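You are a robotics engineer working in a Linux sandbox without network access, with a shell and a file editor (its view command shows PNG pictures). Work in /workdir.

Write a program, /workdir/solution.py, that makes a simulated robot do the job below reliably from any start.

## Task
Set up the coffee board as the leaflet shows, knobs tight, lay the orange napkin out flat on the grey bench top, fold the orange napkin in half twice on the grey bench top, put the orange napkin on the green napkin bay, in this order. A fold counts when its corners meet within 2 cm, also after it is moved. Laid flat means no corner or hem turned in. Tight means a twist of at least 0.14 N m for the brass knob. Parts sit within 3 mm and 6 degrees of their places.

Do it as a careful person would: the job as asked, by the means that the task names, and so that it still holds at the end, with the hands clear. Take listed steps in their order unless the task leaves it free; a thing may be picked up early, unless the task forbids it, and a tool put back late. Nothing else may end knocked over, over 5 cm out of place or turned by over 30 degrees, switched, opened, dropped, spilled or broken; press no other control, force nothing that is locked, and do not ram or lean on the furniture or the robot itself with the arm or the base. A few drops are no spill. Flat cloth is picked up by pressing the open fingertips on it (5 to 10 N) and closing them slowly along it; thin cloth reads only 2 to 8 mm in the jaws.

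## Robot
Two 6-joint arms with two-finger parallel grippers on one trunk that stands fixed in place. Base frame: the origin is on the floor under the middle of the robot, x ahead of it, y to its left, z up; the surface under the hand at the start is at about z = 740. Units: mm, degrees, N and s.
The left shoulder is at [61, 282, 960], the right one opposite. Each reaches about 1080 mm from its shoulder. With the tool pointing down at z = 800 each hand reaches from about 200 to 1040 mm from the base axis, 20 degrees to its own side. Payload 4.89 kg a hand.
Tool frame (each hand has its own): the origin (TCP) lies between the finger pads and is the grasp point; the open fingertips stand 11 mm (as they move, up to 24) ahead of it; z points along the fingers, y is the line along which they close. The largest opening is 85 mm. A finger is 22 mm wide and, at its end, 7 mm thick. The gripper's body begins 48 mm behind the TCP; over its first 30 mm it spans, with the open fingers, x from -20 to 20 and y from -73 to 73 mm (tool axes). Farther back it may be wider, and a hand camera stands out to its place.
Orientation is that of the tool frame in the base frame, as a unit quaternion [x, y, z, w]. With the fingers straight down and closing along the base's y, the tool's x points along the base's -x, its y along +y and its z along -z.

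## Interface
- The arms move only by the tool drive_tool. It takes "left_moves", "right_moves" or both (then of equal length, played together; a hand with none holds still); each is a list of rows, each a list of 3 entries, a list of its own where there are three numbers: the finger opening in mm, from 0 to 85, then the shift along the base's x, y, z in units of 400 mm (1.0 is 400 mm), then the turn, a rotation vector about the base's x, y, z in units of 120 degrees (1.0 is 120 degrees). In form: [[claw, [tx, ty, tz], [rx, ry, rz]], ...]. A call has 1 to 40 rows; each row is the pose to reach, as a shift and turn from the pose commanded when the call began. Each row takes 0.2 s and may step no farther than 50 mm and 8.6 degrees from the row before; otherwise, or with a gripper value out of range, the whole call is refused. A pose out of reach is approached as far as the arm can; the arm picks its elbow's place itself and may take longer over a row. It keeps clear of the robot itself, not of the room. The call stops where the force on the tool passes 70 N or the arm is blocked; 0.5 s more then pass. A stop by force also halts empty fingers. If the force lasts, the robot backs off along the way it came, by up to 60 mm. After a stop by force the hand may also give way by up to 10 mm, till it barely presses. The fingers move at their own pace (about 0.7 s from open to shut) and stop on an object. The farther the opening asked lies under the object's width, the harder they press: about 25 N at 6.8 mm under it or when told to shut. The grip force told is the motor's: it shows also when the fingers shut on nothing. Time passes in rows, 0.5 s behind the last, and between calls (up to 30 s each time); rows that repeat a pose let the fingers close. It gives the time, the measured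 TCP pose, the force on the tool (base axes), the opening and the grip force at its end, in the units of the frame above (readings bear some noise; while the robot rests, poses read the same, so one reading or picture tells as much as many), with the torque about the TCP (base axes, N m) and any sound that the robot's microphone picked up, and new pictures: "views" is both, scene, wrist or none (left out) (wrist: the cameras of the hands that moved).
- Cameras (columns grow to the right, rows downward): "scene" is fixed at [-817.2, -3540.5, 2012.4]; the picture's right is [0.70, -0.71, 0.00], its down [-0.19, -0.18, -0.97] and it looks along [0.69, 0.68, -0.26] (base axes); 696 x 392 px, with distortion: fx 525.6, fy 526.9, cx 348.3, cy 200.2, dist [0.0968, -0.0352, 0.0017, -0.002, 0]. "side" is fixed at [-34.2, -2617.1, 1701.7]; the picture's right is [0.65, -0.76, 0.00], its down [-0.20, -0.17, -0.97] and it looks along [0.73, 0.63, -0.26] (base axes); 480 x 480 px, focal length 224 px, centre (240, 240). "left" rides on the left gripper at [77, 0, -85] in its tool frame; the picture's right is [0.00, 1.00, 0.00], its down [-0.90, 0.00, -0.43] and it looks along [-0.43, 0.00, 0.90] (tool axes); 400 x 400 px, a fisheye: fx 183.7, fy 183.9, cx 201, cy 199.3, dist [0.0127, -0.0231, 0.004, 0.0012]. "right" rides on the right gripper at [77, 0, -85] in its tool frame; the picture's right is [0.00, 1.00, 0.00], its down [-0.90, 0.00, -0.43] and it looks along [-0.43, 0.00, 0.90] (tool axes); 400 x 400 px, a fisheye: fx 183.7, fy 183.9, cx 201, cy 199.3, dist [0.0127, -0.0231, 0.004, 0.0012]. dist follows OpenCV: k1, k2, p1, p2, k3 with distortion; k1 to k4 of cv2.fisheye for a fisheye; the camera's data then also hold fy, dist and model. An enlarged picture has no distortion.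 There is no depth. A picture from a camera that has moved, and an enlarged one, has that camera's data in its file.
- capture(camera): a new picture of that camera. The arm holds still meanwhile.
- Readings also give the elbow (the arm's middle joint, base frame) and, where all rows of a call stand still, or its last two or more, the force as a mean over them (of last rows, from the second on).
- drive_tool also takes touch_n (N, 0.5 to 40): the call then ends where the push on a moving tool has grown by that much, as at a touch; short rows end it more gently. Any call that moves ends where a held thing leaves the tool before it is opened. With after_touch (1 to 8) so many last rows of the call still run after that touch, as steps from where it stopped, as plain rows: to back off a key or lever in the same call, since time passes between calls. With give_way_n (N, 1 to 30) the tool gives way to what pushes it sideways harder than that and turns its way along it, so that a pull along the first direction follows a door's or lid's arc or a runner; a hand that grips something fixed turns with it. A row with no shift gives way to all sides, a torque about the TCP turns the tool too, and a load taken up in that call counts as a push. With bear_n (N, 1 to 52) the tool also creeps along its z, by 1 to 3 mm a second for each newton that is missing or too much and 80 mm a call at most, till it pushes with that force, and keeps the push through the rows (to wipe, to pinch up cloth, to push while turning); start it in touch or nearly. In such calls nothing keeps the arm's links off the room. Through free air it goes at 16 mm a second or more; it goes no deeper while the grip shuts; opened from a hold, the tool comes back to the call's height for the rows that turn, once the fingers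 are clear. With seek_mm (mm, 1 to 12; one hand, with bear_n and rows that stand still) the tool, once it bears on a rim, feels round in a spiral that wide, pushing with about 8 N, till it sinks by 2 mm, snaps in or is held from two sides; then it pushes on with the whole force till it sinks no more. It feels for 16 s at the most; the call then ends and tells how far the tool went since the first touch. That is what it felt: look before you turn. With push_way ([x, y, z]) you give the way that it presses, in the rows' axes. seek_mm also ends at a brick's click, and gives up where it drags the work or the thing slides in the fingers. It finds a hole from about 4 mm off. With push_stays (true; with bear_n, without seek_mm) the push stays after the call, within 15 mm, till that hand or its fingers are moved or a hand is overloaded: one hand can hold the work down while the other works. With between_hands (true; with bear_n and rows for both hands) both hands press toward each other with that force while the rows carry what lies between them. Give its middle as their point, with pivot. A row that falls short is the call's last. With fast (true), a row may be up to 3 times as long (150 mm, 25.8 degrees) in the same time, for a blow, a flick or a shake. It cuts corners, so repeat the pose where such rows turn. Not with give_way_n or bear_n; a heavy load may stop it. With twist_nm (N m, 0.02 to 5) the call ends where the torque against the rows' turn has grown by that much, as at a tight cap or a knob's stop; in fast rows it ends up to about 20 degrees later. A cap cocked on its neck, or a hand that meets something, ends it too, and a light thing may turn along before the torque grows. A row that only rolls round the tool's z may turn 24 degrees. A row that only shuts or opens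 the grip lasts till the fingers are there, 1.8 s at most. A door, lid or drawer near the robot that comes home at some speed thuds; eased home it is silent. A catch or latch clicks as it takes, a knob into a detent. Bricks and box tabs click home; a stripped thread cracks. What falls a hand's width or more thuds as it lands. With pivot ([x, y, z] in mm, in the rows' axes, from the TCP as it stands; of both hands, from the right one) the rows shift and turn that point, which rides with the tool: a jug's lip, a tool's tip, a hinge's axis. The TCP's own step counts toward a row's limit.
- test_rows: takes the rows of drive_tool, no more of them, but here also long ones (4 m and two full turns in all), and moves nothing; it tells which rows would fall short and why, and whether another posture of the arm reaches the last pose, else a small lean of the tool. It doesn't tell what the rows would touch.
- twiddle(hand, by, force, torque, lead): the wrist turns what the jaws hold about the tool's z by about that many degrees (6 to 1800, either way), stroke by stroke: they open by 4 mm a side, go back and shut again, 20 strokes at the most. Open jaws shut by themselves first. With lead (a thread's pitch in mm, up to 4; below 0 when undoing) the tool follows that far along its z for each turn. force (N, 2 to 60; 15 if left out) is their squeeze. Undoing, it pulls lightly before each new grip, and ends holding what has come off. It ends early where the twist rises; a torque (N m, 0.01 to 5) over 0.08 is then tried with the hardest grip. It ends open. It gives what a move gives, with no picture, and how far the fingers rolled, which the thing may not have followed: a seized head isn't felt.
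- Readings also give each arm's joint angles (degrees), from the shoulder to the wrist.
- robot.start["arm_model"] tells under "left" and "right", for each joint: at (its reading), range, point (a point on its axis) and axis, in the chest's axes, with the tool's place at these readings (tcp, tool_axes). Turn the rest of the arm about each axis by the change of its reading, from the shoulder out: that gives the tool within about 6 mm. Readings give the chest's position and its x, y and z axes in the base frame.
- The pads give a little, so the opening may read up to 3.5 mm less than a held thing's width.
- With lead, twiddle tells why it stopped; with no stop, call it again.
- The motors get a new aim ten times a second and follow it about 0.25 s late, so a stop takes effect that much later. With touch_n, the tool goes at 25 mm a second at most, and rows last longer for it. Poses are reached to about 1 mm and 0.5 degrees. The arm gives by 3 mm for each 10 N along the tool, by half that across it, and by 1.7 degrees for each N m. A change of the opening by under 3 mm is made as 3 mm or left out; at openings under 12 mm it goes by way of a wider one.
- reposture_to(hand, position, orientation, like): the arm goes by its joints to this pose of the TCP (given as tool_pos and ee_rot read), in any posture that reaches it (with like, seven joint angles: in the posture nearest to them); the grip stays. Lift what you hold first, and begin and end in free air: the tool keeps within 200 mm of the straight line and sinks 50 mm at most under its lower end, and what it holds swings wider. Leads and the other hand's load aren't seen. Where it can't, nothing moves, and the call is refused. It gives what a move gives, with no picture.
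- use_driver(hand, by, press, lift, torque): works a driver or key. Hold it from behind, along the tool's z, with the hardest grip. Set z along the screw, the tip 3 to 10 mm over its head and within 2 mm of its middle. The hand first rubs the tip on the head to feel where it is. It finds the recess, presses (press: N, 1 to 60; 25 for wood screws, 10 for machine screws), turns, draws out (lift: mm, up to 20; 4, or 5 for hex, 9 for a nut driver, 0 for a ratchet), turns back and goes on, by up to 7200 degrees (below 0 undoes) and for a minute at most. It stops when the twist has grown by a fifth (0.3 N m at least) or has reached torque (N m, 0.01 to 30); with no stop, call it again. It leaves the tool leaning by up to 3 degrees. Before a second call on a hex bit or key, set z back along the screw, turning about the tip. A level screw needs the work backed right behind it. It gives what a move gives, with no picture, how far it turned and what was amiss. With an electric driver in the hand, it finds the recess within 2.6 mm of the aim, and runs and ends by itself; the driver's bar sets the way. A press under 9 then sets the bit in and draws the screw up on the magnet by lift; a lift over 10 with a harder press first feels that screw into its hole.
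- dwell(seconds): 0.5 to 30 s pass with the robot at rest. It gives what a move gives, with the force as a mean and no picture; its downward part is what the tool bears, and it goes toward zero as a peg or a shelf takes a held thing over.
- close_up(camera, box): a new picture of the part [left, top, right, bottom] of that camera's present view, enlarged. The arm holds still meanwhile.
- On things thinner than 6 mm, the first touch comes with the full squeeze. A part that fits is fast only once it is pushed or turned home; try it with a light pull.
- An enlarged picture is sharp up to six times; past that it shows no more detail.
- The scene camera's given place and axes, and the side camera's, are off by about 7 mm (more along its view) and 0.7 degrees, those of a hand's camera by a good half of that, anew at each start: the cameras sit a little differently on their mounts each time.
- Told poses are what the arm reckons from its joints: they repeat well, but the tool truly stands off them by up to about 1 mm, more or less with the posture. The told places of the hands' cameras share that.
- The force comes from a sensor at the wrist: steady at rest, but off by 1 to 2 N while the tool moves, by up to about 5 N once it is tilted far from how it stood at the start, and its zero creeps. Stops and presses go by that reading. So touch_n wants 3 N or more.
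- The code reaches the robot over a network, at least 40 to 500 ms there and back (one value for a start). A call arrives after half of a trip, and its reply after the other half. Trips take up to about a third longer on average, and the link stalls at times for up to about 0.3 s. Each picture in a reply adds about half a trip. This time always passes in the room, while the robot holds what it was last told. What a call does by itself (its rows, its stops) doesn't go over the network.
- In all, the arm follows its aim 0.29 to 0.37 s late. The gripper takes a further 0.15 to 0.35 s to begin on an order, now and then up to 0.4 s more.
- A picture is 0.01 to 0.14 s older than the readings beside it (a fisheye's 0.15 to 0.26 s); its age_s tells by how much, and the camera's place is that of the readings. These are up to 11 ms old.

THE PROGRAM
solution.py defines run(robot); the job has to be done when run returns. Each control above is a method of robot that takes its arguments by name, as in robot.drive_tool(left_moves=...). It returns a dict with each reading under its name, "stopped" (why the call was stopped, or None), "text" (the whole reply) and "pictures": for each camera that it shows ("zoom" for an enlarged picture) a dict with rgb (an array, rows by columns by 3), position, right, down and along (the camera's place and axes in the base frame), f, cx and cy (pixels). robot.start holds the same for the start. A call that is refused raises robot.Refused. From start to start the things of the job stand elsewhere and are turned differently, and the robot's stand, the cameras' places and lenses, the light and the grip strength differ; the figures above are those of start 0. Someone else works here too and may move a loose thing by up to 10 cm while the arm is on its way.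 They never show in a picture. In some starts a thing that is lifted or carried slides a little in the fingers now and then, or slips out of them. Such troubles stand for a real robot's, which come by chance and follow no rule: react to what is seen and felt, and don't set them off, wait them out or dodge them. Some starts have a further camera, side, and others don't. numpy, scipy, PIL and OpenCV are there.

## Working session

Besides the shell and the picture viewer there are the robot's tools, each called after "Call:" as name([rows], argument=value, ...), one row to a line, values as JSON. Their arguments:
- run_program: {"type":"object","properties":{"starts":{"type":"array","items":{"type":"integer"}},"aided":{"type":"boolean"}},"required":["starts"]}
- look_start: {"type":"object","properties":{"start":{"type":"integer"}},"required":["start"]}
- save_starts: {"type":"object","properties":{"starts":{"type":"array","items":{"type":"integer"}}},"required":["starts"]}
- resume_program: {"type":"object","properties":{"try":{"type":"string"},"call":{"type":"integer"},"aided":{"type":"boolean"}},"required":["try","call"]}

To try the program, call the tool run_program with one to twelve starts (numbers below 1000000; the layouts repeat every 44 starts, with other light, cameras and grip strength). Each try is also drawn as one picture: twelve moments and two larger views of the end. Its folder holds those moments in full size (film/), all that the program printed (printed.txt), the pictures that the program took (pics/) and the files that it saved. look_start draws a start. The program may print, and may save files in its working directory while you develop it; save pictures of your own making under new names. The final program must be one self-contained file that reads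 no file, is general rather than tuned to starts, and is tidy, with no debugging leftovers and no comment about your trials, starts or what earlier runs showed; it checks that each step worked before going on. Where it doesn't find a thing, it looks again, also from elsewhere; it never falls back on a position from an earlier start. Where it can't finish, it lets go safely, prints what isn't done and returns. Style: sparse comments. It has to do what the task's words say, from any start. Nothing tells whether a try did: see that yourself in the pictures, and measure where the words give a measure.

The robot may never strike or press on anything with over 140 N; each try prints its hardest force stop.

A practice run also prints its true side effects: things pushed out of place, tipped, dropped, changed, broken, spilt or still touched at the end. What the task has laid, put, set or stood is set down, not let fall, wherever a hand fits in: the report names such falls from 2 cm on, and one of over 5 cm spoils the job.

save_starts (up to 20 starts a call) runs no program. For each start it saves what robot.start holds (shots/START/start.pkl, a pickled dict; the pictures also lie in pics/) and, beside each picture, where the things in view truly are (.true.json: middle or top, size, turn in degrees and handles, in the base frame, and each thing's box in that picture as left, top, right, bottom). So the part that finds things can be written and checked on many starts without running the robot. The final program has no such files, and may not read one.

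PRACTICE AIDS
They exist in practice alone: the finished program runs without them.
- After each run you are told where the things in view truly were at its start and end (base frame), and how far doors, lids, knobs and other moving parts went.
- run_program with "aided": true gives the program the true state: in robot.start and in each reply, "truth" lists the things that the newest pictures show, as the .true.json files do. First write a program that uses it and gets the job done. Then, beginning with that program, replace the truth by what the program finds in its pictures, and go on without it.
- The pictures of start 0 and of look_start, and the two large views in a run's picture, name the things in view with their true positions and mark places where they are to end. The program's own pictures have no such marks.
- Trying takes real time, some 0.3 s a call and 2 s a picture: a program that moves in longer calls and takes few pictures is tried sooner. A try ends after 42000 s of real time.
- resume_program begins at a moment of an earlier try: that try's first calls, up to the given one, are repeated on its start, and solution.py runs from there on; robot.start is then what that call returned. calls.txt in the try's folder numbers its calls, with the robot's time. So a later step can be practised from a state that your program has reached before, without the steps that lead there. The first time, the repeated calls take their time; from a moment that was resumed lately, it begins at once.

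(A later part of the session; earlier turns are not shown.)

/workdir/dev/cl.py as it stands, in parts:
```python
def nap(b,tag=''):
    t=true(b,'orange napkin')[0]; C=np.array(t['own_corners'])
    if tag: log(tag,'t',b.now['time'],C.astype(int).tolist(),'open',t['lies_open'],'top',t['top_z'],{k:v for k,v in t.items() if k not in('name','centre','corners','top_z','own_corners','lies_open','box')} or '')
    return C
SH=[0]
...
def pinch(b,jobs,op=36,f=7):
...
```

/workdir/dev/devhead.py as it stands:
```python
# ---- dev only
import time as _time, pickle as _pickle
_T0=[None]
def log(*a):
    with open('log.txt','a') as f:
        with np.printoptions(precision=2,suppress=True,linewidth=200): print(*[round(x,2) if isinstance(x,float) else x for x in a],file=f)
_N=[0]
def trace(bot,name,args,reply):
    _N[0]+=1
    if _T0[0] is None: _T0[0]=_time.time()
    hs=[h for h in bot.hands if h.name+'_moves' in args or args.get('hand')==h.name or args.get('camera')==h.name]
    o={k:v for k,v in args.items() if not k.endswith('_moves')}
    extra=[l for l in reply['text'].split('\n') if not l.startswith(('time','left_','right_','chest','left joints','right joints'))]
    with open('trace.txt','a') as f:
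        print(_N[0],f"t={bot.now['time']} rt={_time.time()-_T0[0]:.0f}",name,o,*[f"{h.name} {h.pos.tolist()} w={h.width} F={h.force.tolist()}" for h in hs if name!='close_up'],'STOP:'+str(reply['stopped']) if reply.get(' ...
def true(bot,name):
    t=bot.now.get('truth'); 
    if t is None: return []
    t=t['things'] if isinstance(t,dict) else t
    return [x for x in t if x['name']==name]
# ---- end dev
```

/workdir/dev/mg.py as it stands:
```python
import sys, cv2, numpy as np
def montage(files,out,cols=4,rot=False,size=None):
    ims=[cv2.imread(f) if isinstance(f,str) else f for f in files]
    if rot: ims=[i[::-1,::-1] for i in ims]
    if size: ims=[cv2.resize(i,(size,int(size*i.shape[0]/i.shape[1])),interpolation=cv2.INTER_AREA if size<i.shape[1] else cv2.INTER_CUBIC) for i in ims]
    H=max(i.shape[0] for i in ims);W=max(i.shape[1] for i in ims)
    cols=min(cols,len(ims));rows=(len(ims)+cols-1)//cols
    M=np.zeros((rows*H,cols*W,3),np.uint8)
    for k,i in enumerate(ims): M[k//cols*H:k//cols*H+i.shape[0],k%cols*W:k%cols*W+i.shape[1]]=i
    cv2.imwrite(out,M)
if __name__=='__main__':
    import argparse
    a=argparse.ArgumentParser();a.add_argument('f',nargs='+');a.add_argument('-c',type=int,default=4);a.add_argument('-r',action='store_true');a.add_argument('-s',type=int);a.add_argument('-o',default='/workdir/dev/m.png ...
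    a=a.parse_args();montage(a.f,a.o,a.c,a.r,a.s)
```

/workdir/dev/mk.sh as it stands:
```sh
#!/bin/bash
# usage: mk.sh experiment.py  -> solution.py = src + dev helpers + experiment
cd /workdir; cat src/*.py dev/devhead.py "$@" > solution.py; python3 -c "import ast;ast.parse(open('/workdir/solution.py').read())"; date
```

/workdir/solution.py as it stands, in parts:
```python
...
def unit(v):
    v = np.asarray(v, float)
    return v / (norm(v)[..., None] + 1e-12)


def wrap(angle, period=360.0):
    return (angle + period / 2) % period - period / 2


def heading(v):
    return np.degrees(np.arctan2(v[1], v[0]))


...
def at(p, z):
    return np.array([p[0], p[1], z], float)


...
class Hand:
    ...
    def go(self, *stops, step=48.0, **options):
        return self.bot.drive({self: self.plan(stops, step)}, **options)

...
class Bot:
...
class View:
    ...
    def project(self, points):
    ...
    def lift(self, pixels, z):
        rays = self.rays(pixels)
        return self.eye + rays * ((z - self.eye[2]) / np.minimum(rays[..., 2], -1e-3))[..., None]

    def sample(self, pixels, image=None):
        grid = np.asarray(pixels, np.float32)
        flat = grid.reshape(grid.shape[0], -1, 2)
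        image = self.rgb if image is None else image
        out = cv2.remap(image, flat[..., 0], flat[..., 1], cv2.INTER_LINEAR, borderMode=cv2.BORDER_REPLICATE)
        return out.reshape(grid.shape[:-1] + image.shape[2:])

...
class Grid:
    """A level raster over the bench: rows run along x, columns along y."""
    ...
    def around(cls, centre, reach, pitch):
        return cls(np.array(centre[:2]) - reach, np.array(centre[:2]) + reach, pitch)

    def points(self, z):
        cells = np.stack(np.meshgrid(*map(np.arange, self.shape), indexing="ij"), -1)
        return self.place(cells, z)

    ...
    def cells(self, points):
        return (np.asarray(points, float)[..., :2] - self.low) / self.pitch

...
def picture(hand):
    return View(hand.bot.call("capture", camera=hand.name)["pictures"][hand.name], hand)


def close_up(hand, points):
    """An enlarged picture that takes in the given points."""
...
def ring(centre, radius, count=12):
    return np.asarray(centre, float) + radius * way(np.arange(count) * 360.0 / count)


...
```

Call:
run_program(starts=[42,86,130,174,218,262,306,350], aided=true)

```text
start 42: the program ran to its end; ended at 51 s after 22 calls; force stops 0; side effects: none; picture: runs/009_start42/film.png
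truly, at the start (base frame, mm): coffee board middle [710.0, 339.0, 753.0], turned -89.0 degrees; stand bridge middle [742.0, 31.0, 745.0], turned 94.0 degrees; coffee dripper middle [537.0, 256.0, 771.0], turned 72.0 degrees; stand post middle [798.0, -81.0, 811.0], turned -89.0 degrees; stand post middle [799.0, -137.0, 811.0], turned -89.0 degrees; mesh filter middle [509.0, 381.0, 762.0], turned 17.0 degrees; enamel mug middle [532.0, 485.0, 770.0], turned 178.0 degrees; sugar pot middle [658.0, 623.0, 760.0], turned 19.0 degrees; milk pot middle [480.0, 126.0, 767.0], turned 156.0 degrees; small water glass middle [484.0, 49.0, 771.0], turned -39.0 degrees; sugar pot lid middle [527.0, 630.0, 752.0], turned -121.0 degrees; brass knob middle [789.0, -333.0, 748.0], turned -14.0 degrees; brass knob middle [962.0, -114.0, 748.0], turned -143.0 degrees; orange napkin middle [577.0, -83.0, 757.0], its own corners [[645.0, 22.0, 741.0], [645.0, -37.0, 741.0], [484.0, -158.0, 754.0], [540.0, -94.0, 765.0]], 28% lying open; grey bench top top [780.0, 150.0, 740.0], turned -90.0 degrees; green napkin bay top [708.0, 437.0, 748.0], turned -89.0 degrees
truly, at the end (base frame, mm): coffee board middle [710.0, 339.0, 753.0], turned -89.0 degrees; stand bridge middle [754.0, 27.0, 745.0], turned 87.0 degrees; coffee dripper middle [537.0, 256.0, 771.0], turned 72.0 degrees; stand post middle [798.0, -81.0, 811.0], turned -89.0 degrees; stand post middle [799.0, -137.0, 811.0], turned -89.0 degrees; mesh filter middle [509.0, 381.0, 762.0], turned 17.0 degrees; enamel mug middle [532.0, 485.0, 770.0], turned 178.0 degrees; sugar pot middle [658.0, 623.0, 760.0], turned 19.0 degrees; milk pot middle [480.0, 126.0, 767.0], turned 156.0 degrees; small water glass middle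 [484.0, 49.0, 771.0], turned -39.0 degrees; sugar pot lid middle [527.0, 630.0, 752.0], turned -121.0 degrees; brass knob middle [789.0, -333.0, 748.0], turned -14.0 degrees; brass knob middle [962.0, -114.0, 748.0], turned -143.0 degrees; orange napkin middle [618.0, -147.0, 754.0], its own corners [[664.0, -219.0, 741.0], [604.0, -231.0, 749.0], [537.0, -117.0, 741.0], [548.0, -105.0, 745.0]], 25% lying open; grey bench top top [780.0, 150.0, 740.0], turned -90.0 degrees; green napkin bay top [708.0, 437.0, 748.0], turned -89.0 degrees

start 86: the program ran to its end; ended at 47 s after 22 calls; force stops 0; side effects: none; picture: runs/009_start86/film.png
truly, at the start (base frame, mm): coffee board middle [710.0, 339.0, 753.0], turned -89.0 degrees; stand bridge middle [742.0, 31.0, 745.0], turned 94.0 degrees; coffee dripper middle [537.0, 256.0, 771.0], turned 72.0 degrees; stand post middle [798.0, -81.0, 811.0], turned -89.0 degrees; stand post middle [799.0, -137.0, 811.0], turned -89.0 degrees; mesh filter middle [509.0, 381.0, 762.0], turned 17.0 degrees; enamel mug middle [532.0, 485.0, 770.0], turned 178.0 degrees; sugar pot middle [658.0, 623.0, 760.0], turned 19.0 degrees; milk pot middle [480.0, 126.0, 767.0], turned 156.0 degrees; small water glass middle [484.0, 49.0, 771.0], turned -39.0 degrees; sugar pot lid middle [527.0, 630.0, 752.0], turned -121.0 degrees; brass knob middle [789.0, -333.0, 748.0], turned -14.0 degrees; brass knob middle [962.0, -114.0, 748.0], turned -143.0 degrees; orange napkin middle [577.0, -83.0, 757.0], its own corners [[645.0, 22.0, 741.0], [645.0, -37.0, 741.0], [484.0, -158.0, 754.0], [540.0, -94.0, 765.0]], 28% lying open; grey bench top top [780.0, 150.0, 740.0], turned -90.0 degrees; green napkin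 bay top [708.0, 437.0, 748.0], turned -89.0 degrees
truly, at the end (base frame, mm): coffee board middle [710.0, 339.0, 753.0], turned -89.0 degrees; stand bridge middle [754.0, 28.0, 745.0], turned 86.0 degrees; coffee dripper middle [537.0, 256.0, 771.0], turned 72.0 degrees; stand post middle [798.0, -81.0, 811.0], turned -89.0 degrees; stand post middle [799.0, -137.0, 811.0], turned -89.0 degrees; mesh filter middle [509.0, 381.0, 762.0], turned 17.0 degrees; enamel mug middle [532.0, 485.0, 770.0], turned 178.0 degrees; sugar pot middle [658.0, 623.0, 760.0], turned 19.0 degrees; milk pot middle [480.0, 126.0, 767.0], turned 156.0 degrees; small water glass middle [484.0, 49.0, 771.0], turned -39.0 degrees; sugar pot lid middle [527.0, 630.0, 752.0], turned -121.0 degrees; brass knob middle [789.0, -333.0, 748.0], turned -14.0 degrees; brass knob middle [962.0, -114.0, 748.0], turned -143.0 degrees; orange napkin middle [617.0, -145.0, 752.0], its own corners [[679.0, -214.0, 741.0], [556.0, -201.0, 744.0], [482.0, -118.0, 744.0], [545.0, -86.0, 745.0]], 29% lying open; grey bench top top [780.0, 150.0, 740.0], turned -90.0 degrees; green napkin bay top [708.0, 437.0, 748.0], turned -89.0 degrees

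start 130: the program ran to its end; ended at 58 s after 26 calls; force stops 0; side effects: none; picture: runs/009_start130/film.png
truly, at the start (base frame, mm): coffee board middle [710.0, 339.0, 753.0], turned -89.0 degrees; stand bridge middle [742.0, 31.0, 745.0], turned 94.0 degrees; coffee dripper middle [537.0, 256.0, 771.0], turned 72.0 degrees; stand post middle [798.0, -81.0, 811.0], turned -89.0 degrees; stand post middle [799.0, -137.0, 811.0], turned -89.0 degrees; mesh filter middle [509.0, 381.0, 762.0], turned 17.0 degrees; enamel mug middle [532.0, 485.0, 770.0], turned 178.0 degrees; sugar pot middle [658.0, 623.0, 760.0], turned 19.0 degrees; milk pot middle [480.0, 126.0, 767.0], turned 156.0 degrees; small water glass middle [484.0, 49.0, 771.0], turned -39.0 degrees; sugar pot lid middle [527.0, 630.0, 752.0], turned -121.0 degrees; brass knob middle [789.0, -333.0, 748.0], turned -14.0 degrees; brass knob middle [962.0, -114.0, 748.0], turned -143.0 degrees; orange napkin middle [577.0, -83.0, 757.0], its own corners [[645.0, 22.0, 741.0], [645.0, -37.0, 741.0], [484.0, -158.0, 754.0], [540.0, -94.0, 765.0]], 28% lying open; grey bench top top [780.0, 150.0, 740.0], turned -90.0 degrees; green napkin bay top [708.0, 437.0, 748.0], turned -89.0 degrees
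truly, at the end (base frame, mm): coffee board middle [710.0, 339.0, 753.0], turned -89.0 degrees; stand bridge middle [755.0, 27.0, 745.0], turned 86.0 degrees; coffee dripper middle [537.0, 256.0, 771.0], turned 72.0 degrees; stand post middle [798.0, -81.0, 811.0], turned -89.0 degrees; stand post middle [799.0, -137.0, 811.0], turned -89.0 degrees; mesh filter middle [509.0, 381.0, 762.0], turned 17.0 degrees; enamel mug middle [532.0, 485.0, 770.0], turned 178.0 degrees; sugar pot middle [658.0, 623.0, 760.0], turned 19.0 degrees; milk pot middle [480.0, 126.0, 767.0], turned 156.0 degrees; small water glass middle [484.0, 49.0, 771.0], turned -39.0 degrees; sugar pot lid middle [527.0, 630.0, 752.0], turned -121.0 degrees; brass knob middle [789.0, -333.0, 748.0], turned -14.0 degrees; brass knob middle [962.0, -114.0, 748.0], turned -143.0 degrees; orange napkin middle [634.0, -148.0, 751.0], its own corners [[708.0, -238.0, 741.0], [571.0, -239.0, 753.0], [517.0, -160.0, 741.0], [600.0, -176.0, 740.0]], 35% lying open; grey bench top top [780.0, 150.0, 740.0], turned -90.0 degrees; green napkin bay top [708.0, 437.0, 748.0], turned -89.0 degrees

start 174: the program ran to its end; ended at 46 s after 22 calls; force stops 0; side effects: none; picture: runs/009_start174/film.png
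truly, at the start (base frame, mm): coffee board middle [710.0, 339.0, 753.0], turned -89.0 degrees; stand bridge middle [742.0, 31.0, 745.0], turned 94.0 degrees; coffee dripper middle [537.0, 256.0, 771.0], turned 72.0 degrees; stand post middle [798.0, -81.0, 811.0], turned -89.0 degrees; stand post middle [799.0, -137.0, 811.0], turned -89.0 degrees; mesh filter middle [509.0, 381.0, 762.0], turned 17.0 degrees; enamel mug middle [532.0, 485.0, 770.0], turned 178.0 degrees; sugar pot middle [658.0, 623.0, 760.0], turned 19.0 degrees; milk pot middle [480.0, 126.0, 767.0], turned 156.0 degrees; small water glass middle [484.0, 49.0, 771.0], turned -39.0 degrees; sugar pot lid middle [527.0, 630.0, 752.0], turned -121.0 degrees; brass knob middle [789.0, -333.0, 748.0], turned -14.0 degrees; brass knob middle [962.0, -114.0, 748.0], turned -143.0 degrees; orange napkin middle [577.0, -83.0, 757.0], its own corners [[645.0, 22.0, 741.0], [645.0, -37.0, 741.0], [484.0, -158.0, 754.0], [540.0, -94.0, 765.0]], 28% lying open; grey bench top top [780.0, 150.0, 740.0], turned -90.0 degrees; green napkin bay top [708.0, 437.0, 748.0], turned -89.0 degrees
truly, at the end (base frame, mm): coffee board middle [710.0, 339.0, 753.0], turned -89.0 degrees; stand bridge middle [755.0, 27.0, 745.0], turned 86.0 degrees; coffee dripper middle [537.0, 256.0, 771.0], turned 72.0 degrees; stand post middle [798.0, -81.0, 811.0], turned -89.0 degrees; stand post middle [799.0, -137.0, 811.0], turned -89.0 degrees; mesh filter middle [509.0, 381.0, 762.0], turned 17.0 degrees; enamel mug middle [532.0, 485.0, 770.0], turned 178.0 degrees; sugar pot middle [658.0, 623.0, 760.0], turned 19.0 degrees; milk pot middle [480.0, 126.0, 767.0], turned 156.0 degrees; small water glass middle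 [484.0, 49.0, 771.0], turned -39.0 degrees; sugar pot lid middle [527.0, 630.0, 752.0], turned -121.0 degrees; brass knob middle [789.0, -333.0, 748.0], turned -14.0 degrees; brass knob middle [962.0, -114.0, 748.0], turned -143.0 degrees; orange napkin middle [623.0, -141.0, 756.0], its own corners [[661.0, -207.0, 741.0], [599.0, -172.0, 741.0], [488.0, -136.0, 741.0], [578.0, -109.0, 740.0]], 23% lying open; grey bench top top [780.0, 150.0, 740.0], turned -90.0 degrees; green napkin bay top [708.0, 437.0, 748.0], turned -89.0 degrees

start 218: the program ran to its end; ended at 45 s after 22 calls; force stops 0; side effects: none; picture: runs/009_start218/film.png
truly, at the start (base frame, mm): coffee board middle [710.0, 339.0, 753.0], turned -89.0 degrees; stand bridge middle [742.0, 31.0, 745.0], turned 94.0 degrees; coffee dripper middle [537.0, 256.0, 771.0], turned 72.0 degrees; stand post middle [798.0, -81.0, 811.0], turned -89.0 degrees; stand post middle [799.0, -137.0, 811.0], turned -89.0 degrees; mesh filter middle [509.0, 381.0, 762.0], turned 17.0 degrees; enamel mug middle [532.0, 485.0, 770.0], turned 178.0 degrees; sugar pot middle [658.0, 623.0, 760.0], turned 19.0 degrees; milk pot middle [480.0, 126.0, 767.0], turned 156.0 degrees; small water glass middle [484.0, 49.0, 771.0], turned -39.0 degrees; sugar pot lid middle [527.0, 630.0, 752.0], turned -121.0 degrees; brass knob middle [789.0, -333.0, 748.0], turned -14.0 degrees; brass knob middle [962.0, -114.0, 748.0], turned -143.0 degrees; orange napkin middle [577.0, -83.0, 757.0], its own corners [[645.0, 22.0, 741.0], [645.0, -37.0, 741.0], [484.0, -158.0, 754.0], [540.0, -94.0, 765.0]], 28% lying open; grey bench top top [780.0, 150.0, 740.0], turned -90.0 degrees; green napkin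 bay top [708.0, 437.0, 748.0], turned -89.0 degrees
truly, at the end (base frame, mm): coffee board middle [710.0, 339.0, 753.0], turned -89.0 degrees; stand bridge middle [755.0, 27.0, 745.0], turned 86.0 degrees; coffee dripper middle [537.0, 256.0, 771.0], turned 72.0 degrees; stand post middle [798.0, -81.0, 811.0], turned -89.0 degrees; stand post middle [799.0, -137.0, 811.0], turned -89.0 degrees; mesh filter middle [509.0, 381.0, 762.0], turned 17.0 degrees; enamel mug middle [532.0, 485.0, 770.0], turned 178.0 degrees; sugar pot middle [658.0, 623.0, 760.0], turned 19.0 degrees; milk pot middle [480.0, 126.0, 767.0], turned 156.0 degrees; small water glass middle [484.0, 49.0, 771.0], turned -39.0 degrees; sugar pot lid middle [527.0, 630.0, 752.0], turned -121.0 degrees; brass knob middle [789.0, -333.0, 748.0], turned -14.0 degrees; brass knob middle [962.0, -114.0, 748.0], turned -143.0 degrees; orange napkin middle [610.0, -145.0, 753.0], its own corners [[680.0, -198.0, 744.0], [558.0, -122.0, 747.0], [479.0, -116.0, 741.0], [536.0, -69.0, 741.0]], 28% lying open; grey bench top top [780.0, 150.0, 740.0], turned -90.0 degrees; green napkin bay top [708.0, 437.0, 748.0], turned -89.0 degrees

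start 262: the program ran to its end; ended at 42 s after 22 calls; force stops 0; side effects: none; picture: runs/009_start262/film.png
truly, at the start (base frame, mm): coffee board middle [710.0, 339.0, 753.0], turned -89.0 degrees; stand bridge middle [742.0, 31.0, 745.0], turned 94.0 degrees; coffee dripper middle [537.0, 256.0, 771.0], turned 72.0 degrees; stand post middle [798.0, -81.0, 811.0], turned -89.0 degrees; stand post middle [799.0, -137.0, 811.0], turned -89.0 degrees; mesh filter middle [509.0, 381.0, 762.0], turned 17.0 degrees; enamel mug middle [532.0, 485.0, 770.0], turned 178.0 degrees; sugar pot middle [658.0, 623.0, 760.0], turned 19.0 degrees; milk pot middle [480.0, 126.0, 767.0], turned 156.0 degrees; small water glass middle [484.0, 49.0, 771.0], turned -39.0 degrees; sugar pot lid middle [527.0, 630.0, 752.0], turned -121.0 degrees; brass knob middle [789.0, -333.0, 748.0], turned -14.0 degrees; brass knob middle [962.0, -114.0, 748.0], turned -143.0 degrees; orange napkin middle [577.0, -83.0, 757.0], its own corners [[645.0, 22.0, 741.0], [645.0, -37.0, 741.0], [484.0, -158.0, 754.0], [540.0, -94.0, 765.0]], 28% lying open; grey bench top top [780.0, 150.0, 740.0], turned -90.0 degrees; green napkin bay top [708.0, 437.0, 748.0], turned -89.0 degrees
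truly, at the end (base frame, mm): coffee board middle [710.0, 339.0, 753.0], turned -89.0 degrees; stand bridge middle [754.0, 27.0, 745.0], turned 86.0 degrees; coffee dripper middle [537.0, 256.0, 771.0], turned 72.0 degrees; stand post middle [798.0, -81.0, 811.0], turned -89.0 degrees; stand post middle [799.0, -137.0, 811.0], turned -89.0 degrees; mesh filter middle [509.0, 381.0, 762.0], turned 17.0 degrees; enamel mug middle [532.0, 485.0, 770.0], turned 178.0 degrees; sugar pot middle [658.0, 623.0, 760.0], turned 19.0 degrees; milk pot middle [480.0, 126.0, 767.0], turned 156.0 degrees; small water glass middle [484.0, 49.0, 771.0], turned -39.0 degrees; sugar pot lid middle [527.0, 630.0, 752.0], turned -121.0 degrees; brass knob middle [789.0, -333.0, 748.0], turned -14.0 degrees; brass knob middle [962.0, -114.0, 748.0], turned -143.0 degrees; orange napkin middle [624.0, -139.0, 753.0], its own corners [[681.0, -206.0, 741.0], [584.0, -194.0, 741.0], [489.0, -131.0, 741.0], [547.0, -129.0, 741.0]], 32% lying open; grey bench top top [780.0, 150.0, 740.0], turned -90.0 degrees; green napkin bay top [708.0, 437.0, 748.0], turned -89.0 degrees

start 306: the program ran to its end; ended at 48 s after 22 calls; force stops 0; side effects: none; picture: runs/009_start306/film.png
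truly, at the start (base frame, mm): coffee board middle [710.0, 339.0, 753.0], turned -89.0 degrees; stand bridge middle [742.0, 31.0, 745.0], turned 94.0 degrees; coffee dripper middle [537.0, 256.0, 771.0], turned 72.0 degrees; stand post middle [798.0, -81.0, 811.0], turned -89.0 degrees; stand post middle [799.0, -137.0, 811.0], turned -89.0 degrees; mesh filter middle [509.0, 381.0, 762.0], turned 17.0 degrees; enamel mug middle [532.0, 485.0, 770.0], turned 178.0 degrees; sugar pot middle [658.0, 623.0, 760.0], turned 19.0 degrees; milk pot middle [480.0, 126.0, 767.0], turned 156.0 degrees; small water glass middle [484.0, 49.0, 771.0], turned -39.0 degrees; sugar pot lid middle [527.0, 630.0, 752.0], turned -121.0 degrees; brass knob middle [789.0, -333.0, 748.0], turned -14.0 degrees; brass knob middle [962.0, -114.0, 748.0], turned -143.0 degrees; orange napkin middle [577.0, -83.0, 757.0], its own corners [[645.0, 22.0, 741.0], [645.0, -37.0, 741.0], [484.0, -158.0, 754.0], [540.0, -94.0, 765.0]], 28% lying open; grey bench top top [780.0, 150.0, 740.0], turned -90.0 degrees; green napkin bay top [708.0, 437.0, 748.0], turned -89.0 degrees
truly, at the end (base frame, mm): coffee board middle [710.0, 339.0, 753.0], turned -89.0 degrees; stand bridge middle [758.0, 26.0, 745.0], turned 86.0 degrees; coffee dripper middle [537.0, 256.0, 771.0], turned 72.0 degrees; stand post middle [798.0, -81.0, 811.0], turned -89.0 degrees; stand post middle [799.0, -137.0, 811.0], turned -89.0 degrees; mesh filter middle [509.0, 381.0, 762.0], turned 17.0 degrees; enamel mug middle [532.0, 485.0, 770.0], turned 178.0 degrees; sugar pot middle [658.0, 623.0, 760.0], turned 19.0 degrees; milk pot middle [480.0, 126.0, 767.0], turned 156.0 degrees; small water glass middle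 [484.0, 49.0, 771.0], turned -39.0 degrees; sugar pot lid middle [527.0, 630.0, 752.0], turned -121.0 degrees; brass knob middle [789.0, -333.0, 748.0], turned -14.0 degrees; brass knob middle [962.0, -114.0, 748.0], turned -143.0 degrees; orange napkin middle [612.0, -149.0, 754.0], its own corners [[659.0, -217.0, 741.0], [555.0, -164.0, 743.0], [483.0, -131.0, 741.0], [579.0, -53.0, 742.0]], 27% lying open; grey bench top top [780.0, 150.0, 740.0], turned -90.0 degrees; green napkin bay top [708.0, 437.0, 748.0], turned -89.0 degrees

start 350: the program ran to its end; ended at 70 s after 26 calls; force stops 0; side effects: none; picture: runs/009_start350/film.png
truly, at the start (base frame, mm): coffee board middle [710.0, 339.0, 753.0], turned -89.0 degrees; stand bridge middle [742.0, 31.0, 745.0], turned 94.0 degrees; coffee dripper middle [537.0, 256.0, 771.0], turned 72.0 degrees; stand post middle [798.0, -81.0, 811.0], turned -89.0 degrees; stand post middle [799.0, -137.0, 811.0], turned -89.0 degrees; mesh filter middle [509.0, 381.0, 762.0], turned 17.0 degrees; enamel mug middle [532.0, 485.0, 770.0], turned 178.0 degrees; sugar pot middle [658.0, 623.0, 760.0], turned 19.0 degrees; milk pot middle [480.0, 126.0, 767.0], turned 156.0 degrees; small water glass middle [484.0, 49.0, 771.0], turned -39.0 degrees; sugar pot lid middle [527.0, 630.0, 752.0], turned -121.0 degrees; brass knob middle [789.0, -333.0, 748.0], turned -14.0 degrees; brass knob middle [962.0, -114.0, 748.0], turned -143.0 degrees; orange napkin middle [577.0, -83.0, 757.0], its own corners [[645.0, 22.0, 741.0], [645.0, -37.0, 741.0], [484.0, -158.0, 754.0], [540.0, -94.0, 765.0]], 28% lying open; grey bench top top [780.0, 150.0, 740.0], turned -90.0 degrees; green napkin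 bay top [708.0, 437.0, 748.0], turned -89.0 degrees
truly, at the end (base frame, mm): coffee board middle [710.0, 339.0, 753.0], turned -89.0 degrees; stand bridge middle [755.0, 27.0, 745.0], turned 86.0 degrees; coffee dripper middle [537.0, 256.0, 771.0], turned 72.0 degrees; stand post middle [798.0, -81.0, 811.0], turned -89.0 degrees; stand post middle [799.0, -137.0, 811.0], turned -89.0 degrees; mesh filter middle [509.0, 381.0, 762.0], turned 17.0 degrees; enamel mug middle [532.0, 485.0, 770.0], turned 178.0 degrees; sugar pot middle [658.0, 623.0, 760.0], turned 19.0 degrees; milk pot middle [480.0, 126.0, 767.0], turned 156.0 degrees; small water glass middle [484.0, 49.0, 771.0], turned -39.0 degrees; sugar pot lid middle [527.0, 630.0, 752.0], turned -121.0 degrees; brass knob middle [789.0, -333.0, 748.0], turned -14.0 degrees; brass knob middle [962.0, -114.0, 748.0], turned -143.0 degrees; orange napkin middle [625.0, -156.0, 750.0], its own corners [[720.0, -245.0, 750.0], [565.0, -201.0, 741.0], [480.0, -144.0, 741.0], [561.0, -148.0, 741.0]], 36% lying open; grey bench top top [780.0, 150.0, 740.0], turned -90.0 degrees; green napkin bay top [708.0, 437.0, 748.0], turned -89.0 degrees
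```

```bash
cd /workdir; ls -la --time-style=full-iso runs | grep 009_ | cut -c42-; for n in 42 86; do echo == $n; cut -c1-150 runs/009_start$n/log.txt; done; cut -c1-190 runs/009_start86/trace.txt | head -16; python3 dev/mg.py -r -c 5 -s 320 $(ls runs/009_start86/pics/*.png | grep -v 000_ | grep -v scene|head -5) runs/009_start{42,86,130,174,350}/s01.png
```

```text
 02:27:26.440067579 +0000 009_start130
 02:26:00.792064449 +0000 009_start174
 02:26:08.352064725 +0000 009_start218
 02:25:39.640063676 +0000 009_start262
 02:25:51.024064092 +0000 009_start306
 02:27:13.660067112 +0000 009_start350
 02:26:03.436064546 +0000 009_start42
 02:26:20.176065158 +0000 009_start86
== 42
init t 0.0 [[645, 22, 741], [645, -37, 741], [484, -158, 754], [540, -94, 765]] open 0.28 top 790.0 
  pinch [1.6] [1.6]
  pinch [0.0] [0.0]
  pinch [35.5] [0.0]
  pinch [35.5] [0.0]
prefix t 50.1 [[664, -219, 741], [604, -231, 749], [537, -117, 741], [548, -105, 745]] open 0.25 top 783.0 
lost
== 86
init t 0.0 [[645, 22, 741], [645, -37, 741], [484, -158, 754], [540, -94, 765]] open 0.28 top 790.0 
  pinch [1.9] [1.5]
  pinch [0.0] [0.0]
  pinch [0.0] [0.0]
  pinch [0.0] [0.0]
prefix t 46.8 [[679, -214, 741], [556, -201, 744], [482, -118, 744], [545, -86, 745]] open 0.29 top 784.0 
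lost
1 t=1.8 rt=0 drive_tool {} left [599.6, 253.6, 899.7] w=85.1 F=[0.4, -0.2, 0.0]  ['head pan, tilt: [9.9, 47.9]']
2 t=4.2 rt=4 drive_tool {} right [630.3, -47.2, 767.3] w=30.4 F=[-0.3, 0.1, 3.1]  ['head pan, tilt: [9.9, 47.9]']
3 t=12.6 rt=53 drive_tool {'bear_n': 7} right [630.7, -47.3, 766.8] w=1.9 F=[-0.6, 0.7, 6.7]  ['head pan, tilt: [9.9, 47.9]']
4 t=13.8 rt=60 drive_tool {} right [629.6, -47.2, 792.9] w=1.5 F=[-0.1, 0.1, 0.0]  ['head pan, tilt: [9.9, 47.9]']
5 t=15.6 rt=68 drive_tool {'views': 'wrist'} right [621.6, -218.8, 800.1] w=1.5 F=[0.2, -0.4, -0.1]  ['head pan, tilt: [9.9, 47.9]']
6 t=18.5 rt=78 drive_tool {} left [641.6, -136.2, 834.6] w=36.1 F=[-1.6, 26.2, 5.7]  ['left hand out of reach, approached as far as the arm can: row 10 (row 10: the arm would meet the other 
7 t=22.5 rt=96 drive_tool {'bear_n': 7} left [642.0, -138.4, 841.7] w=0.0 F=[-3.0, 22.5, 7.2]  ['head pan, tilt: [9.9, 47.9]']
8 t=23.5 rt=100 drive_tool {} left [642.0, -138.4, 841.7] w=0.0 F=[-2.9, 22.0, 7.3]  ['left hand out of reach, approached as far as the arm can: row 1 (row 1: the arm would meet the other ar
9 t=23.5 rt=102 capture {'camera': 'left'} left [642.0, -138.4, 841.7] w=0.0 F=[-2.9, 22.0, 7.3]  ['taken']
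10 t=25.4 rt=110 drive_tool {} left [641.5, -136.2, 835.9] w=35.3 F=[0.6, 24.6, -0.5]  ['left hand out of reach, approached as far as the arm can: row 1 (row 1: the arm would meet the other 
11 t=28.6 rt=125 drive_tool {'bear_n': 7} left [640.8, -138.9, 834.8] w=0.0 F=[-2.2, 17.8, 5.9]  ['head pan, tilt: [9.9, 47.9]']
12 t=29.7 rt=131 drive_tool {} left [640.9, -138.9, 834.8] w=0.0 F=[-2.2, 17.7, 6.0]  ['left hand out of reach, approached as far as the arm can: row 1 (row 1: the arm would meet the other a
13 t=29.7 rt=132 capture {'camera': 'left'} left [640.9, -138.9, 834.8] w=0.0 F=[-2.2, 17.7, 6.0]  ['taken']
14 t=31.6 rt=139 drive_tool {} left [640.0, -137.0, 828.6] w=35.3 F=[-1.4, 19.8, -4.1]  ['left hand out of reach, approached as far as the arm can: row 1 (row 1: the arm would meet the other
15 t=34.6 rt=152 drive_tool {'bear_n': 7} left [640.3, -140.5, 828.7] w=0.0 F=[-5.1, 15.8, 9.2]  ['head pan, tilt: [9.9, 47.9]']
16 t=35.6 rt=158 drive_tool {} left [640.3, -140.1, 829.8] w=0.0 F=[-4.5, 15.0, 7.2]  ['left hand out of reach, approached as far as the arm can: row 1 (row 1: the arm would meet the other a
```

View /workdir/dev/m.png

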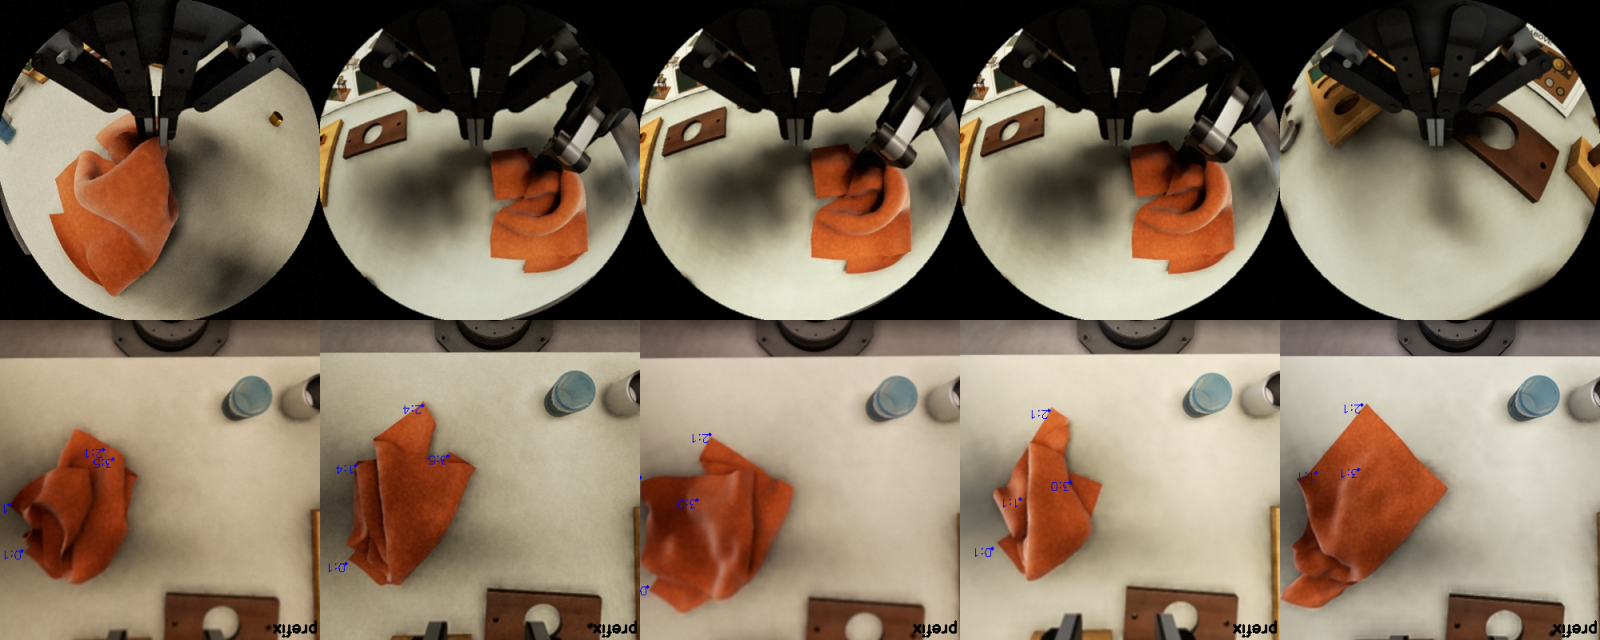

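```bash
cd /workdir
cat > dev/c4.py <<'E'
def kshot(b,h,c,tag):
    v=close_up(h,ring(at(c,740),215)); g=Grid.around(c,230,1.15)
    im=v.sample(v.project(g.points(741)))[::-1,::-1,::-1].astype(np.uint8).copy()
    if not true(b,'orange napkin'): picture(h)
    C=nap(b,tag)
    for i,p in enumerate(C):
        q=400-g.cells(v.lift(v.project(p),741))[::-1]; q=tuple(int(x) for x in q); cv2.circle(im,q,2,(255,0,0),-1); cv2.putText(im,f'{i}:{int(p[2]-740)}',q,0,.5,(255,0,0))
    cv2.putText(im,tag,(2,18),0,.65,(0,0,0),2); SH[0]+=1; cv2.imwrite(f's{SH[0]:02d}.png',im); return C
def run(robot):
    b=Bot(robot); L,R=b.hands
    X=true(b,'grey bench top')[0]['top'][0]-355; y0=true(b,'coffee board')[0]['centre'][1]-260
    C=nap(b,'init'); park=[600,y0+300,950]; L.go((park,))
    for k in range(3):
        d=unit(at(C[3]-C[0],0))+unit(at(C[2]-C[0],0)); d=unit(d); p=C[0]+d*(22+5*k)
        if pinch(b,{R:(p,wrap(heading(d)+60,180)-60)},op=36): break
        picture(R); C=nap(b,'retry')
    flip=abs(wrap(R.turn[0]-heading(d)))>90; log('flip',flip,R.turn)
    xk=X+120
    R.go((at(R.pos,1000),))
    for psi in (-90,-30,30,90):
        r=R.go(([xk,y0-150,1050],),([xk,y0,1150],(psi,0)),([xk,y0-10,1120],),([xk,y0-330,830],),([xk,y0-430,795],))
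        if r['stopped']: log(r['stopped']); return
        c=np.array([xk,y0-230,740]); L.go((at(c,1010)+[50,60,0],(0,0)))
        kshot(b,L,c,f'psi {wrap(psi+180*flip):.0f}')
        L.go((park,))
E
dev/mk.sh dev/cl.py dev/c4.py
```

```text
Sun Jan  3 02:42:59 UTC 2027
```

Call:
run_program(starts=[42,14,31,6,21], aided=true)

```text
start 42: the program ran to its end; ended at 71 s after 21 calls; force stops 0; side effects: cof napkin is still touched; picture: runs/010_start42/film.png
truly, at the start (base frame, mm): coffee board middle [710.0, 339.0, 753.0], turned -89.0 degrees; stand bridge middle [742.0, 31.0, 745.0], turned 94.0 degrees; coffee dripper middle [537.0, 256.0, 771.0], turned 72.0 degrees; stand post middle [798.0, -81.0, 811.0], turned -89.0 degrees; stand post middle [799.0, -137.0, 811.0], turned -89.0 degrees; mesh filter middle [509.0, 381.0, 762.0], turned 17.0 degrees; enamel mug middle [532.0, 485.0, 770.0], turned 178.0 degrees; sugar pot middle [658.0, 623.0, 760.0], turned 19.0 degrees; milk pot middle [480.0, 126.0, 767.0], turned 156.0 degrees; small water glass middle [484.0, 49.0, 771.0], turned -39.0 degrees; sugar pot lid middle [527.0, 630.0, 752.0], turned -121.0 degrees; brass knob middle [789.0, -333.0, 748.0], turned -14.0 degrees; brass knob middle [962.0, -114.0, 748.0], turned -143.0 degrees; orange napkin middle [577.0, -83.0, 757.0], its own corners [[645.0, 22.0, 741.0], [645.0, -37.0, 741.0], [484.0, -158.0, 754.0], [540.0, -94.0, 765.0]], 28% lying open; grey bench top top [780.0, 150.0, 740.0], turned -90.0 degrees; green napkin bay top [708.0, 437.0, 748.0], turned -89.0 degrees
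truly, at the end (base frame, mm): coffee board middle [710.0, 339.0, 753.0], turned -89.0 degrees; stand bridge middle [742.0, 31.0, 745.0], turned 94.0 degrees; coffee dripper middle [537.0, 256.0, 771.0], turned 72.0 degrees; stand post middle [798.0, -81.0, 811.0], turned -89.0 degrees; stand post middle [799.0, -137.0, 811.0], turned -89.0 degrees; mesh filter middle [509.0, 381.0, 762.0], turned 17.0 degrees; enamel mug middle [532.0, 485.0, 770.0], turned 178.0 degrees; sugar pot middle [658.0, 623.0, 760.0], turned 19.0 degrees; milk pot middle [480.0, 126.0, 767.0], turned 156.0 degrees; small water glass middle [484.0, 49.0, 771.0], turned -39.0 degrees; sugar pot lid middle [527.0, 630.0, 752.0], turned -121.0 degrees; brass knob middle [789.0, -333.0, 748.0], turned -14.0 degrees; brass knob middle [962.0, -114.0, 748.0], turned -143.0 degrees; orange napkin middle [554.0, -188.0, 752.0], its own corners [[545.0, -371.0, 780.0], [579.0, -125.0, 742.0], [544.0, -5.0, 741.0], [528.0, -144.0, 743.0]], 34% lying open; grey bench top top [780.0, 150.0, 740.0], turned -90.0 degrees; green napkin bay top [708.0, 437.0, 748.0], turned -89.0 degrees

start 14: the program ran to its end; ended at 83 s after 21 calls; force stops 0; side effects: cof napkin is still touched; picture: runs/010_start14/film.png
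truly, at the start (base frame, mm): coffee board middle [711.0, 326.0, 753.0], turned -88.0 degrees; stand bridge middle [773.0, -14.0, 745.0], turned -78.0 degrees; coffee dripper middle [510.0, 279.0, 771.0], turned -92.0 degrees; stand post middle [871.0, -95.0, 811.0], turned -71.0 degrees; stand post middle [890.0, -148.0, 811.0], turned -71.0 degrees; mesh filter middle [525.0, 381.0, 762.0], turned -90.0 degrees; enamel mug middle [459.0, 515.0, 770.0], turned -49.0 degrees; sugar pot middle [548.0, 466.0, 760.0], turned -83.0 degrees; milk pot middle [464.0, 108.0, 767.0], turned -75.0 degrees; small water glass middle [535.0, 92.0, 771.0], turned -33.0 degrees; sugar pot lid middle [694.0, 578.0, 752.0], turned -44.0 degrees; brass knob middle [732.0, -182.0, 748.0], turned -176.0 degrees; brass knob middle [918.0, -213.0, 748.0], turned -46.0 degrees; orange napkin middle [599.0, -18.0, 761.0], its own corners [[682.0, 62.0, 747.0], [681.0, 25.0, 741.0], [481.0, -59.0, 744.0], [604.0, -19.0, 785.0]], 25% lying open; grey bench top top [780.0, 150.0, 740.0], turned -90.0 degrees; green napkin bay top [708.0, 424.0, 748.0], turned -88.0 degrees
truly, at the end (base frame, mm): coffee board middle [711.0, 326.0, 753.0], turned -88.0 degrees; stand bridge middle [773.0, -14.0, 745.0], turned -78.0 degrees; coffee dripper middle [510.0, 279.0, 771.0], turned -92.0 degrees; stand post middle [871.0, -95.0, 811.0], turned -71.0 degrees; stand post middle [890.0, -148.0, 811.0], turned -71.0 degrees; mesh filter middle [525.0, 381.0, 762.0], turned -90.0 degrees; enamel mug middle [459.0, 515.0, 770.0], turned -49.0 degrees; sugar pot middle [548.0, 466.0, 760.0], turned -83.0 degrees; milk pot middle [464.0, 108.0, 767.0], turned -75.0 degrees; small water glass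 middle [535.0, 92.0, 771.0], turned -33.0 degrees; sugar pot lid middle [694.0, 578.0, 752.0], turned -44.0 degrees; brass knob middle [732.0, -182.0, 748.0], turned -176.0 degrees; brass knob middle [918.0, -213.0, 748.0], turned -46.0 degrees; orange napkin middle [553.0, -201.0, 746.0], its own corners [[508.0, -380.0, 767.0], [502.0, -108.0, 742.0], [561.0, -26.0, 744.0], [590.0, -173.0, 746.0]], 47% lying open; grey bench top top [780.0, 150.0, 740.0], turned -90.0 degrees; green napkin bay top [708.0, 424.0, 748.0], turned -88.0 degrees

start 31: the program ran to its end; ended at 67 s after 21 calls; force stops 0; side effects: cof napkin is still touched; picture: runs/010_start31/film.png
truly, at the start (base frame, mm): coffee board middle [695.0, 392.0, 753.0], turned -92.0 degrees; stand bridge middle [764.0, 85.0, 745.0], turned -80.0 degrees; coffee dripper middle [500.0, 316.0, 771.0], turned -9.0 degrees; stand post middle [881.0, 72.0, 811.0], turned -75.0 degrees; stand post middle [896.0, 18.0, 811.0], turned -75.0 degrees; mesh filter middle [520.0, 425.0, 762.0], turned -90.0 degrees; enamel mug middle [486.0, 519.0, 770.0], turned -96.0 degrees; sugar pot middle [451.0, 639.0, 760.0], turned 113.0 degrees; milk pot middle [467.0, 220.0, 767.0], turned -78.0 degrees; small water glass middle [541.0, 123.0, 771.0], turned -169.0 degrees; sugar pot lid middle [575.0, 737.0, 752.0], turned -42.0 degrees; brass knob middle [757.0, -144.0, 748.0], turned -88.0 degrees; orange napkin middle [611.0, -23.0, 753.0], its own corners [[698.0, 76.0, 741.0], [699.0, 11.0, 741.0], [503.0, -94.0, 741.0], [579.0, -13.0, 762.0]], 31% lying open; grey bench top top [780.0, 200.0, 740.0], turned -90.0 degrees; green napkin bay top [698.0, 490.0, 748.0], turned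 -92.0 degrees
truly, at the end (base frame, mm): coffee board middle [695.0, 392.0, 753.0], turned -92.0 degrees; stand bridge middle [764.0, 85.0, 745.0], turned -80.0 degrees; coffee dripper middle [500.0, 316.0, 771.0], turned -9.0 degrees; stand post middle [881.0, 72.0, 811.0], turned -75.0 degrees; stand post middle [896.0, 18.0, 811.0], turned -75.0 degrees; mesh filter middle [520.0, 425.0, 762.0], turned -90.0 degrees; enamel mug middle [486.0, 519.0, 770.0], turned -96.0 degrees; sugar pot middle [451.0, 639.0, 760.0], turned 113.0 degrees; milk pot middle [467.0, 220.0, 767.0], turned -78.0 degrees; small water glass middle [541.0, 123.0, 771.0], turned -169.0 degrees; sugar pot lid middle [575.0, 737.0, 752.0], turned -42.0 degrees; brass knob middle [757.0, -144.0, 748.0], turned -88.0 degrees; brass knob middle [969.0, 18.0, 748.0], turned 94.0 degrees; orange napkin middle [536.0, -144.0, 751.0], its own corners [[546.0, -318.0, 778.0], [576.0, -140.0, 741.0], [515.0, 41.0, 743.0], [580.0, -153.0, 741.0]], 36% lying open; grey bench top top [780.0, 200.0, 740.0], turned -90.0 degrees; green napkin bay top [698.0, 490.0, 748.0], turned -92.0 degrees

start 6: the program ran to its end; ended at 71 s after 21 calls; force stops 0; side effects: cof napkin is still touched; picture: runs/010_start6/film.png
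truly, at the start (base frame, mm): coffee board middle [744.0, 375.0, 753.0], turned -93.0 degrees; stand bridge middle [812.0, 68.0, 745.0], turned -104.0 degrees; coffee dripper middle [537.0, 273.0, 771.0], turned -93.0 degrees; stand post middle [832.0, -73.0, 811.0], turned -117.0 degrees; stand post middle [806.0, -123.0, 811.0], turned -117.0 degrees; mesh filter middle [572.0, 386.0, 762.0], turned -73.0 degrees; enamel mug middle [539.0, 499.0, 770.0], turned 86.0 degrees; sugar pot middle [665.0, 677.0, 760.0], turned 108.0 degrees; milk pot middle [569.0, 65.0, 767.0], turned -31.0 degrees; small water glass middle [556.0, 175.0, 771.0], turned 164.0 degrees; sugar pot lid middle [569.0, 613.0, 752.0], turned -174.0 degrees; brass knob middle [1004.0, -120.0, 748.0], turned 151.0 degrees; brass knob middle [891.0, -324.0, 748.0], turned 66.0 degrees; orange napkin middle [603.0, -75.0, 756.0], its own corners [[703.0, 23.0, 750.0], [687.0, -51.0, 741.0], [490.0, -122.0, 741.0], [569.0, -93.0, 749.0]], 27% lying open; grey bench top top [830.0, 150.0, 740.0], turned -90.0 degrees; green napkin bay top [748.0, 473.0, 748.0], turned -93.0 degrees
truly, at the end (base frame, mm): coffee board middle [744.0, 375.0, 753.0], turned -93.0 degrees; stand bridge middle [812.0, 68.0, 745.0], turned -104.0 degrees; coffee dripper middle [537.0, 273.0, 771.0], turned -93.0 degrees; stand post middle [832.0, -73.0, 811.0], turned -117.0 degrees; stand post middle [806.0, -123.0, 811.0], turned -117.0 degrees; mesh filter middle [572.0, 386.0, 762.0], turned -73.0 degrees; enamel mug middle [539.0, 499.0, 770.0], turned 86.0 degrees; sugar pot middle [665.0, 677.0, 760.0], turned 108.0 degrees; milk pot middle [569.0, 65.0, 767.0], turned -31.0 degrees; small water glass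 middle [556.0, 175.0, 771.0], turned 164.0 degrees; sugar pot lid middle [569.0, 613.0, 752.0], turned -174.0 degrees; brass knob middle [1004.0, -120.0, 748.0], turned 151.0 degrees; brass knob middle [891.0, -324.0, 748.0], turned 66.0 degrees; orange napkin middle [595.0, -144.0, 751.0], its own corners [[595.0, -335.0, 783.0], [579.0, -116.0, 741.0], [569.0, 40.0, 741.0], [573.0, -149.0, 741.0]], 40% lying open; grey bench top top [830.0, 150.0, 740.0], turned -90.0 degrees; green napkin bay top [748.0, 473.0, 748.0], turned -93.0 degrees

start 21: the program ran to its end; ended at 69 s after 21 calls; force stops 0; side effects: cof napkin is still touched; picture: runs/010_start21/film.png
truly, at the start (base frame, mm): coffee board middle [696.0, 433.0, 753.0], turned -95.0 degrees; stand bridge middle [760.0, 121.0, 745.0], turned -80.0 degrees; coffee dripper middle [522.0, 335.0, 771.0], turned -90.0 degrees; stand post middle [857.0, -15.0, 811.0], turned -94.0 degrees; stand post middle [854.0, -71.0, 811.0], turned -94.0 degrees; mesh filter middle [520.0, 425.0, 762.0], turned -90.0 degrees; enamel mug middle [521.0, 520.0, 770.0], turned -87.0 degrees; sugar pot middle [606.0, 718.0, 760.0], turned -10.0 degrees; milk pot middle [452.0, 173.0, 767.0], turned -97.0 degrees; small water glass middle [633.0, 154.0, 771.0], turned 49.0 degrees; sugar pot lid middle [506.0, 620.0, 752.0], turned 19.0 degrees; brass knob middle [783.0, -235.0, 748.0], turned -157.0 degrees; brass knob middle [650.0, -146.0, 748.0], turned -46.0 degrees; orange napkin middle [613.0, -10.0, 757.0], its own corners [[696.0, 83.0, 743.0], [698.0, 35.0, 741.0], [524.0, -41.0, 741.0], [591.0, -25.0, 745.0]], 26% lying open; grey bench top top [780.0, 200.0, 740.0], turned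 -90.0 degrees; green napkin bay top [704.0, 530.0, 748.0], turned -95.0 degrees
truly, at the end (base frame, mm): coffee board middle [696.0, 433.0, 753.0], turned -95.0 degrees; stand bridge middle [760.0, 121.0, 745.0], turned -80.0 degrees; coffee dripper middle [522.0, 335.0, 771.0], turned -90.0 degrees; stand post middle [857.0, -15.0, 811.0], turned -94.0 degrees; stand post middle [854.0, -71.0, 811.0], turned -94.0 degrees; mesh filter middle [520.0, 425.0, 762.0], turned -90.0 degrees; enamel mug middle [521.0, 520.0, 770.0], turned -87.0 degrees; sugar pot middle [606.0, 718.0, 760.0], turned -10.0 degrees; milk pot middle [452.0, 173.0, 767.0], turned -97.0 degrees; small water glass middle [633.0, 154.0, 771.0], turned 49.0 degrees; sugar pot lid middle [506.0, 620.0, 752.0], turned 19.0 degrees; brass knob middle [783.0, -235.0, 748.0], turned -157.0 degrees; brass knob middle [650.0, -146.0, 748.0], turned -46.0 degrees; orange napkin middle [542.0, -90.0, 752.0], its own corners [[545.0, -279.0, 768.0], [576.0, -36.0, 748.0], [595.0, 54.0, 745.0], [625.0, -53.0, 743.0]], 34% lying open; grey bench top top [780.0, 200.0, 740.0], turned -90.0 degrees; green napkin bay top [704.0, 530.0, 748.0], turned -95.0 degrees
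```

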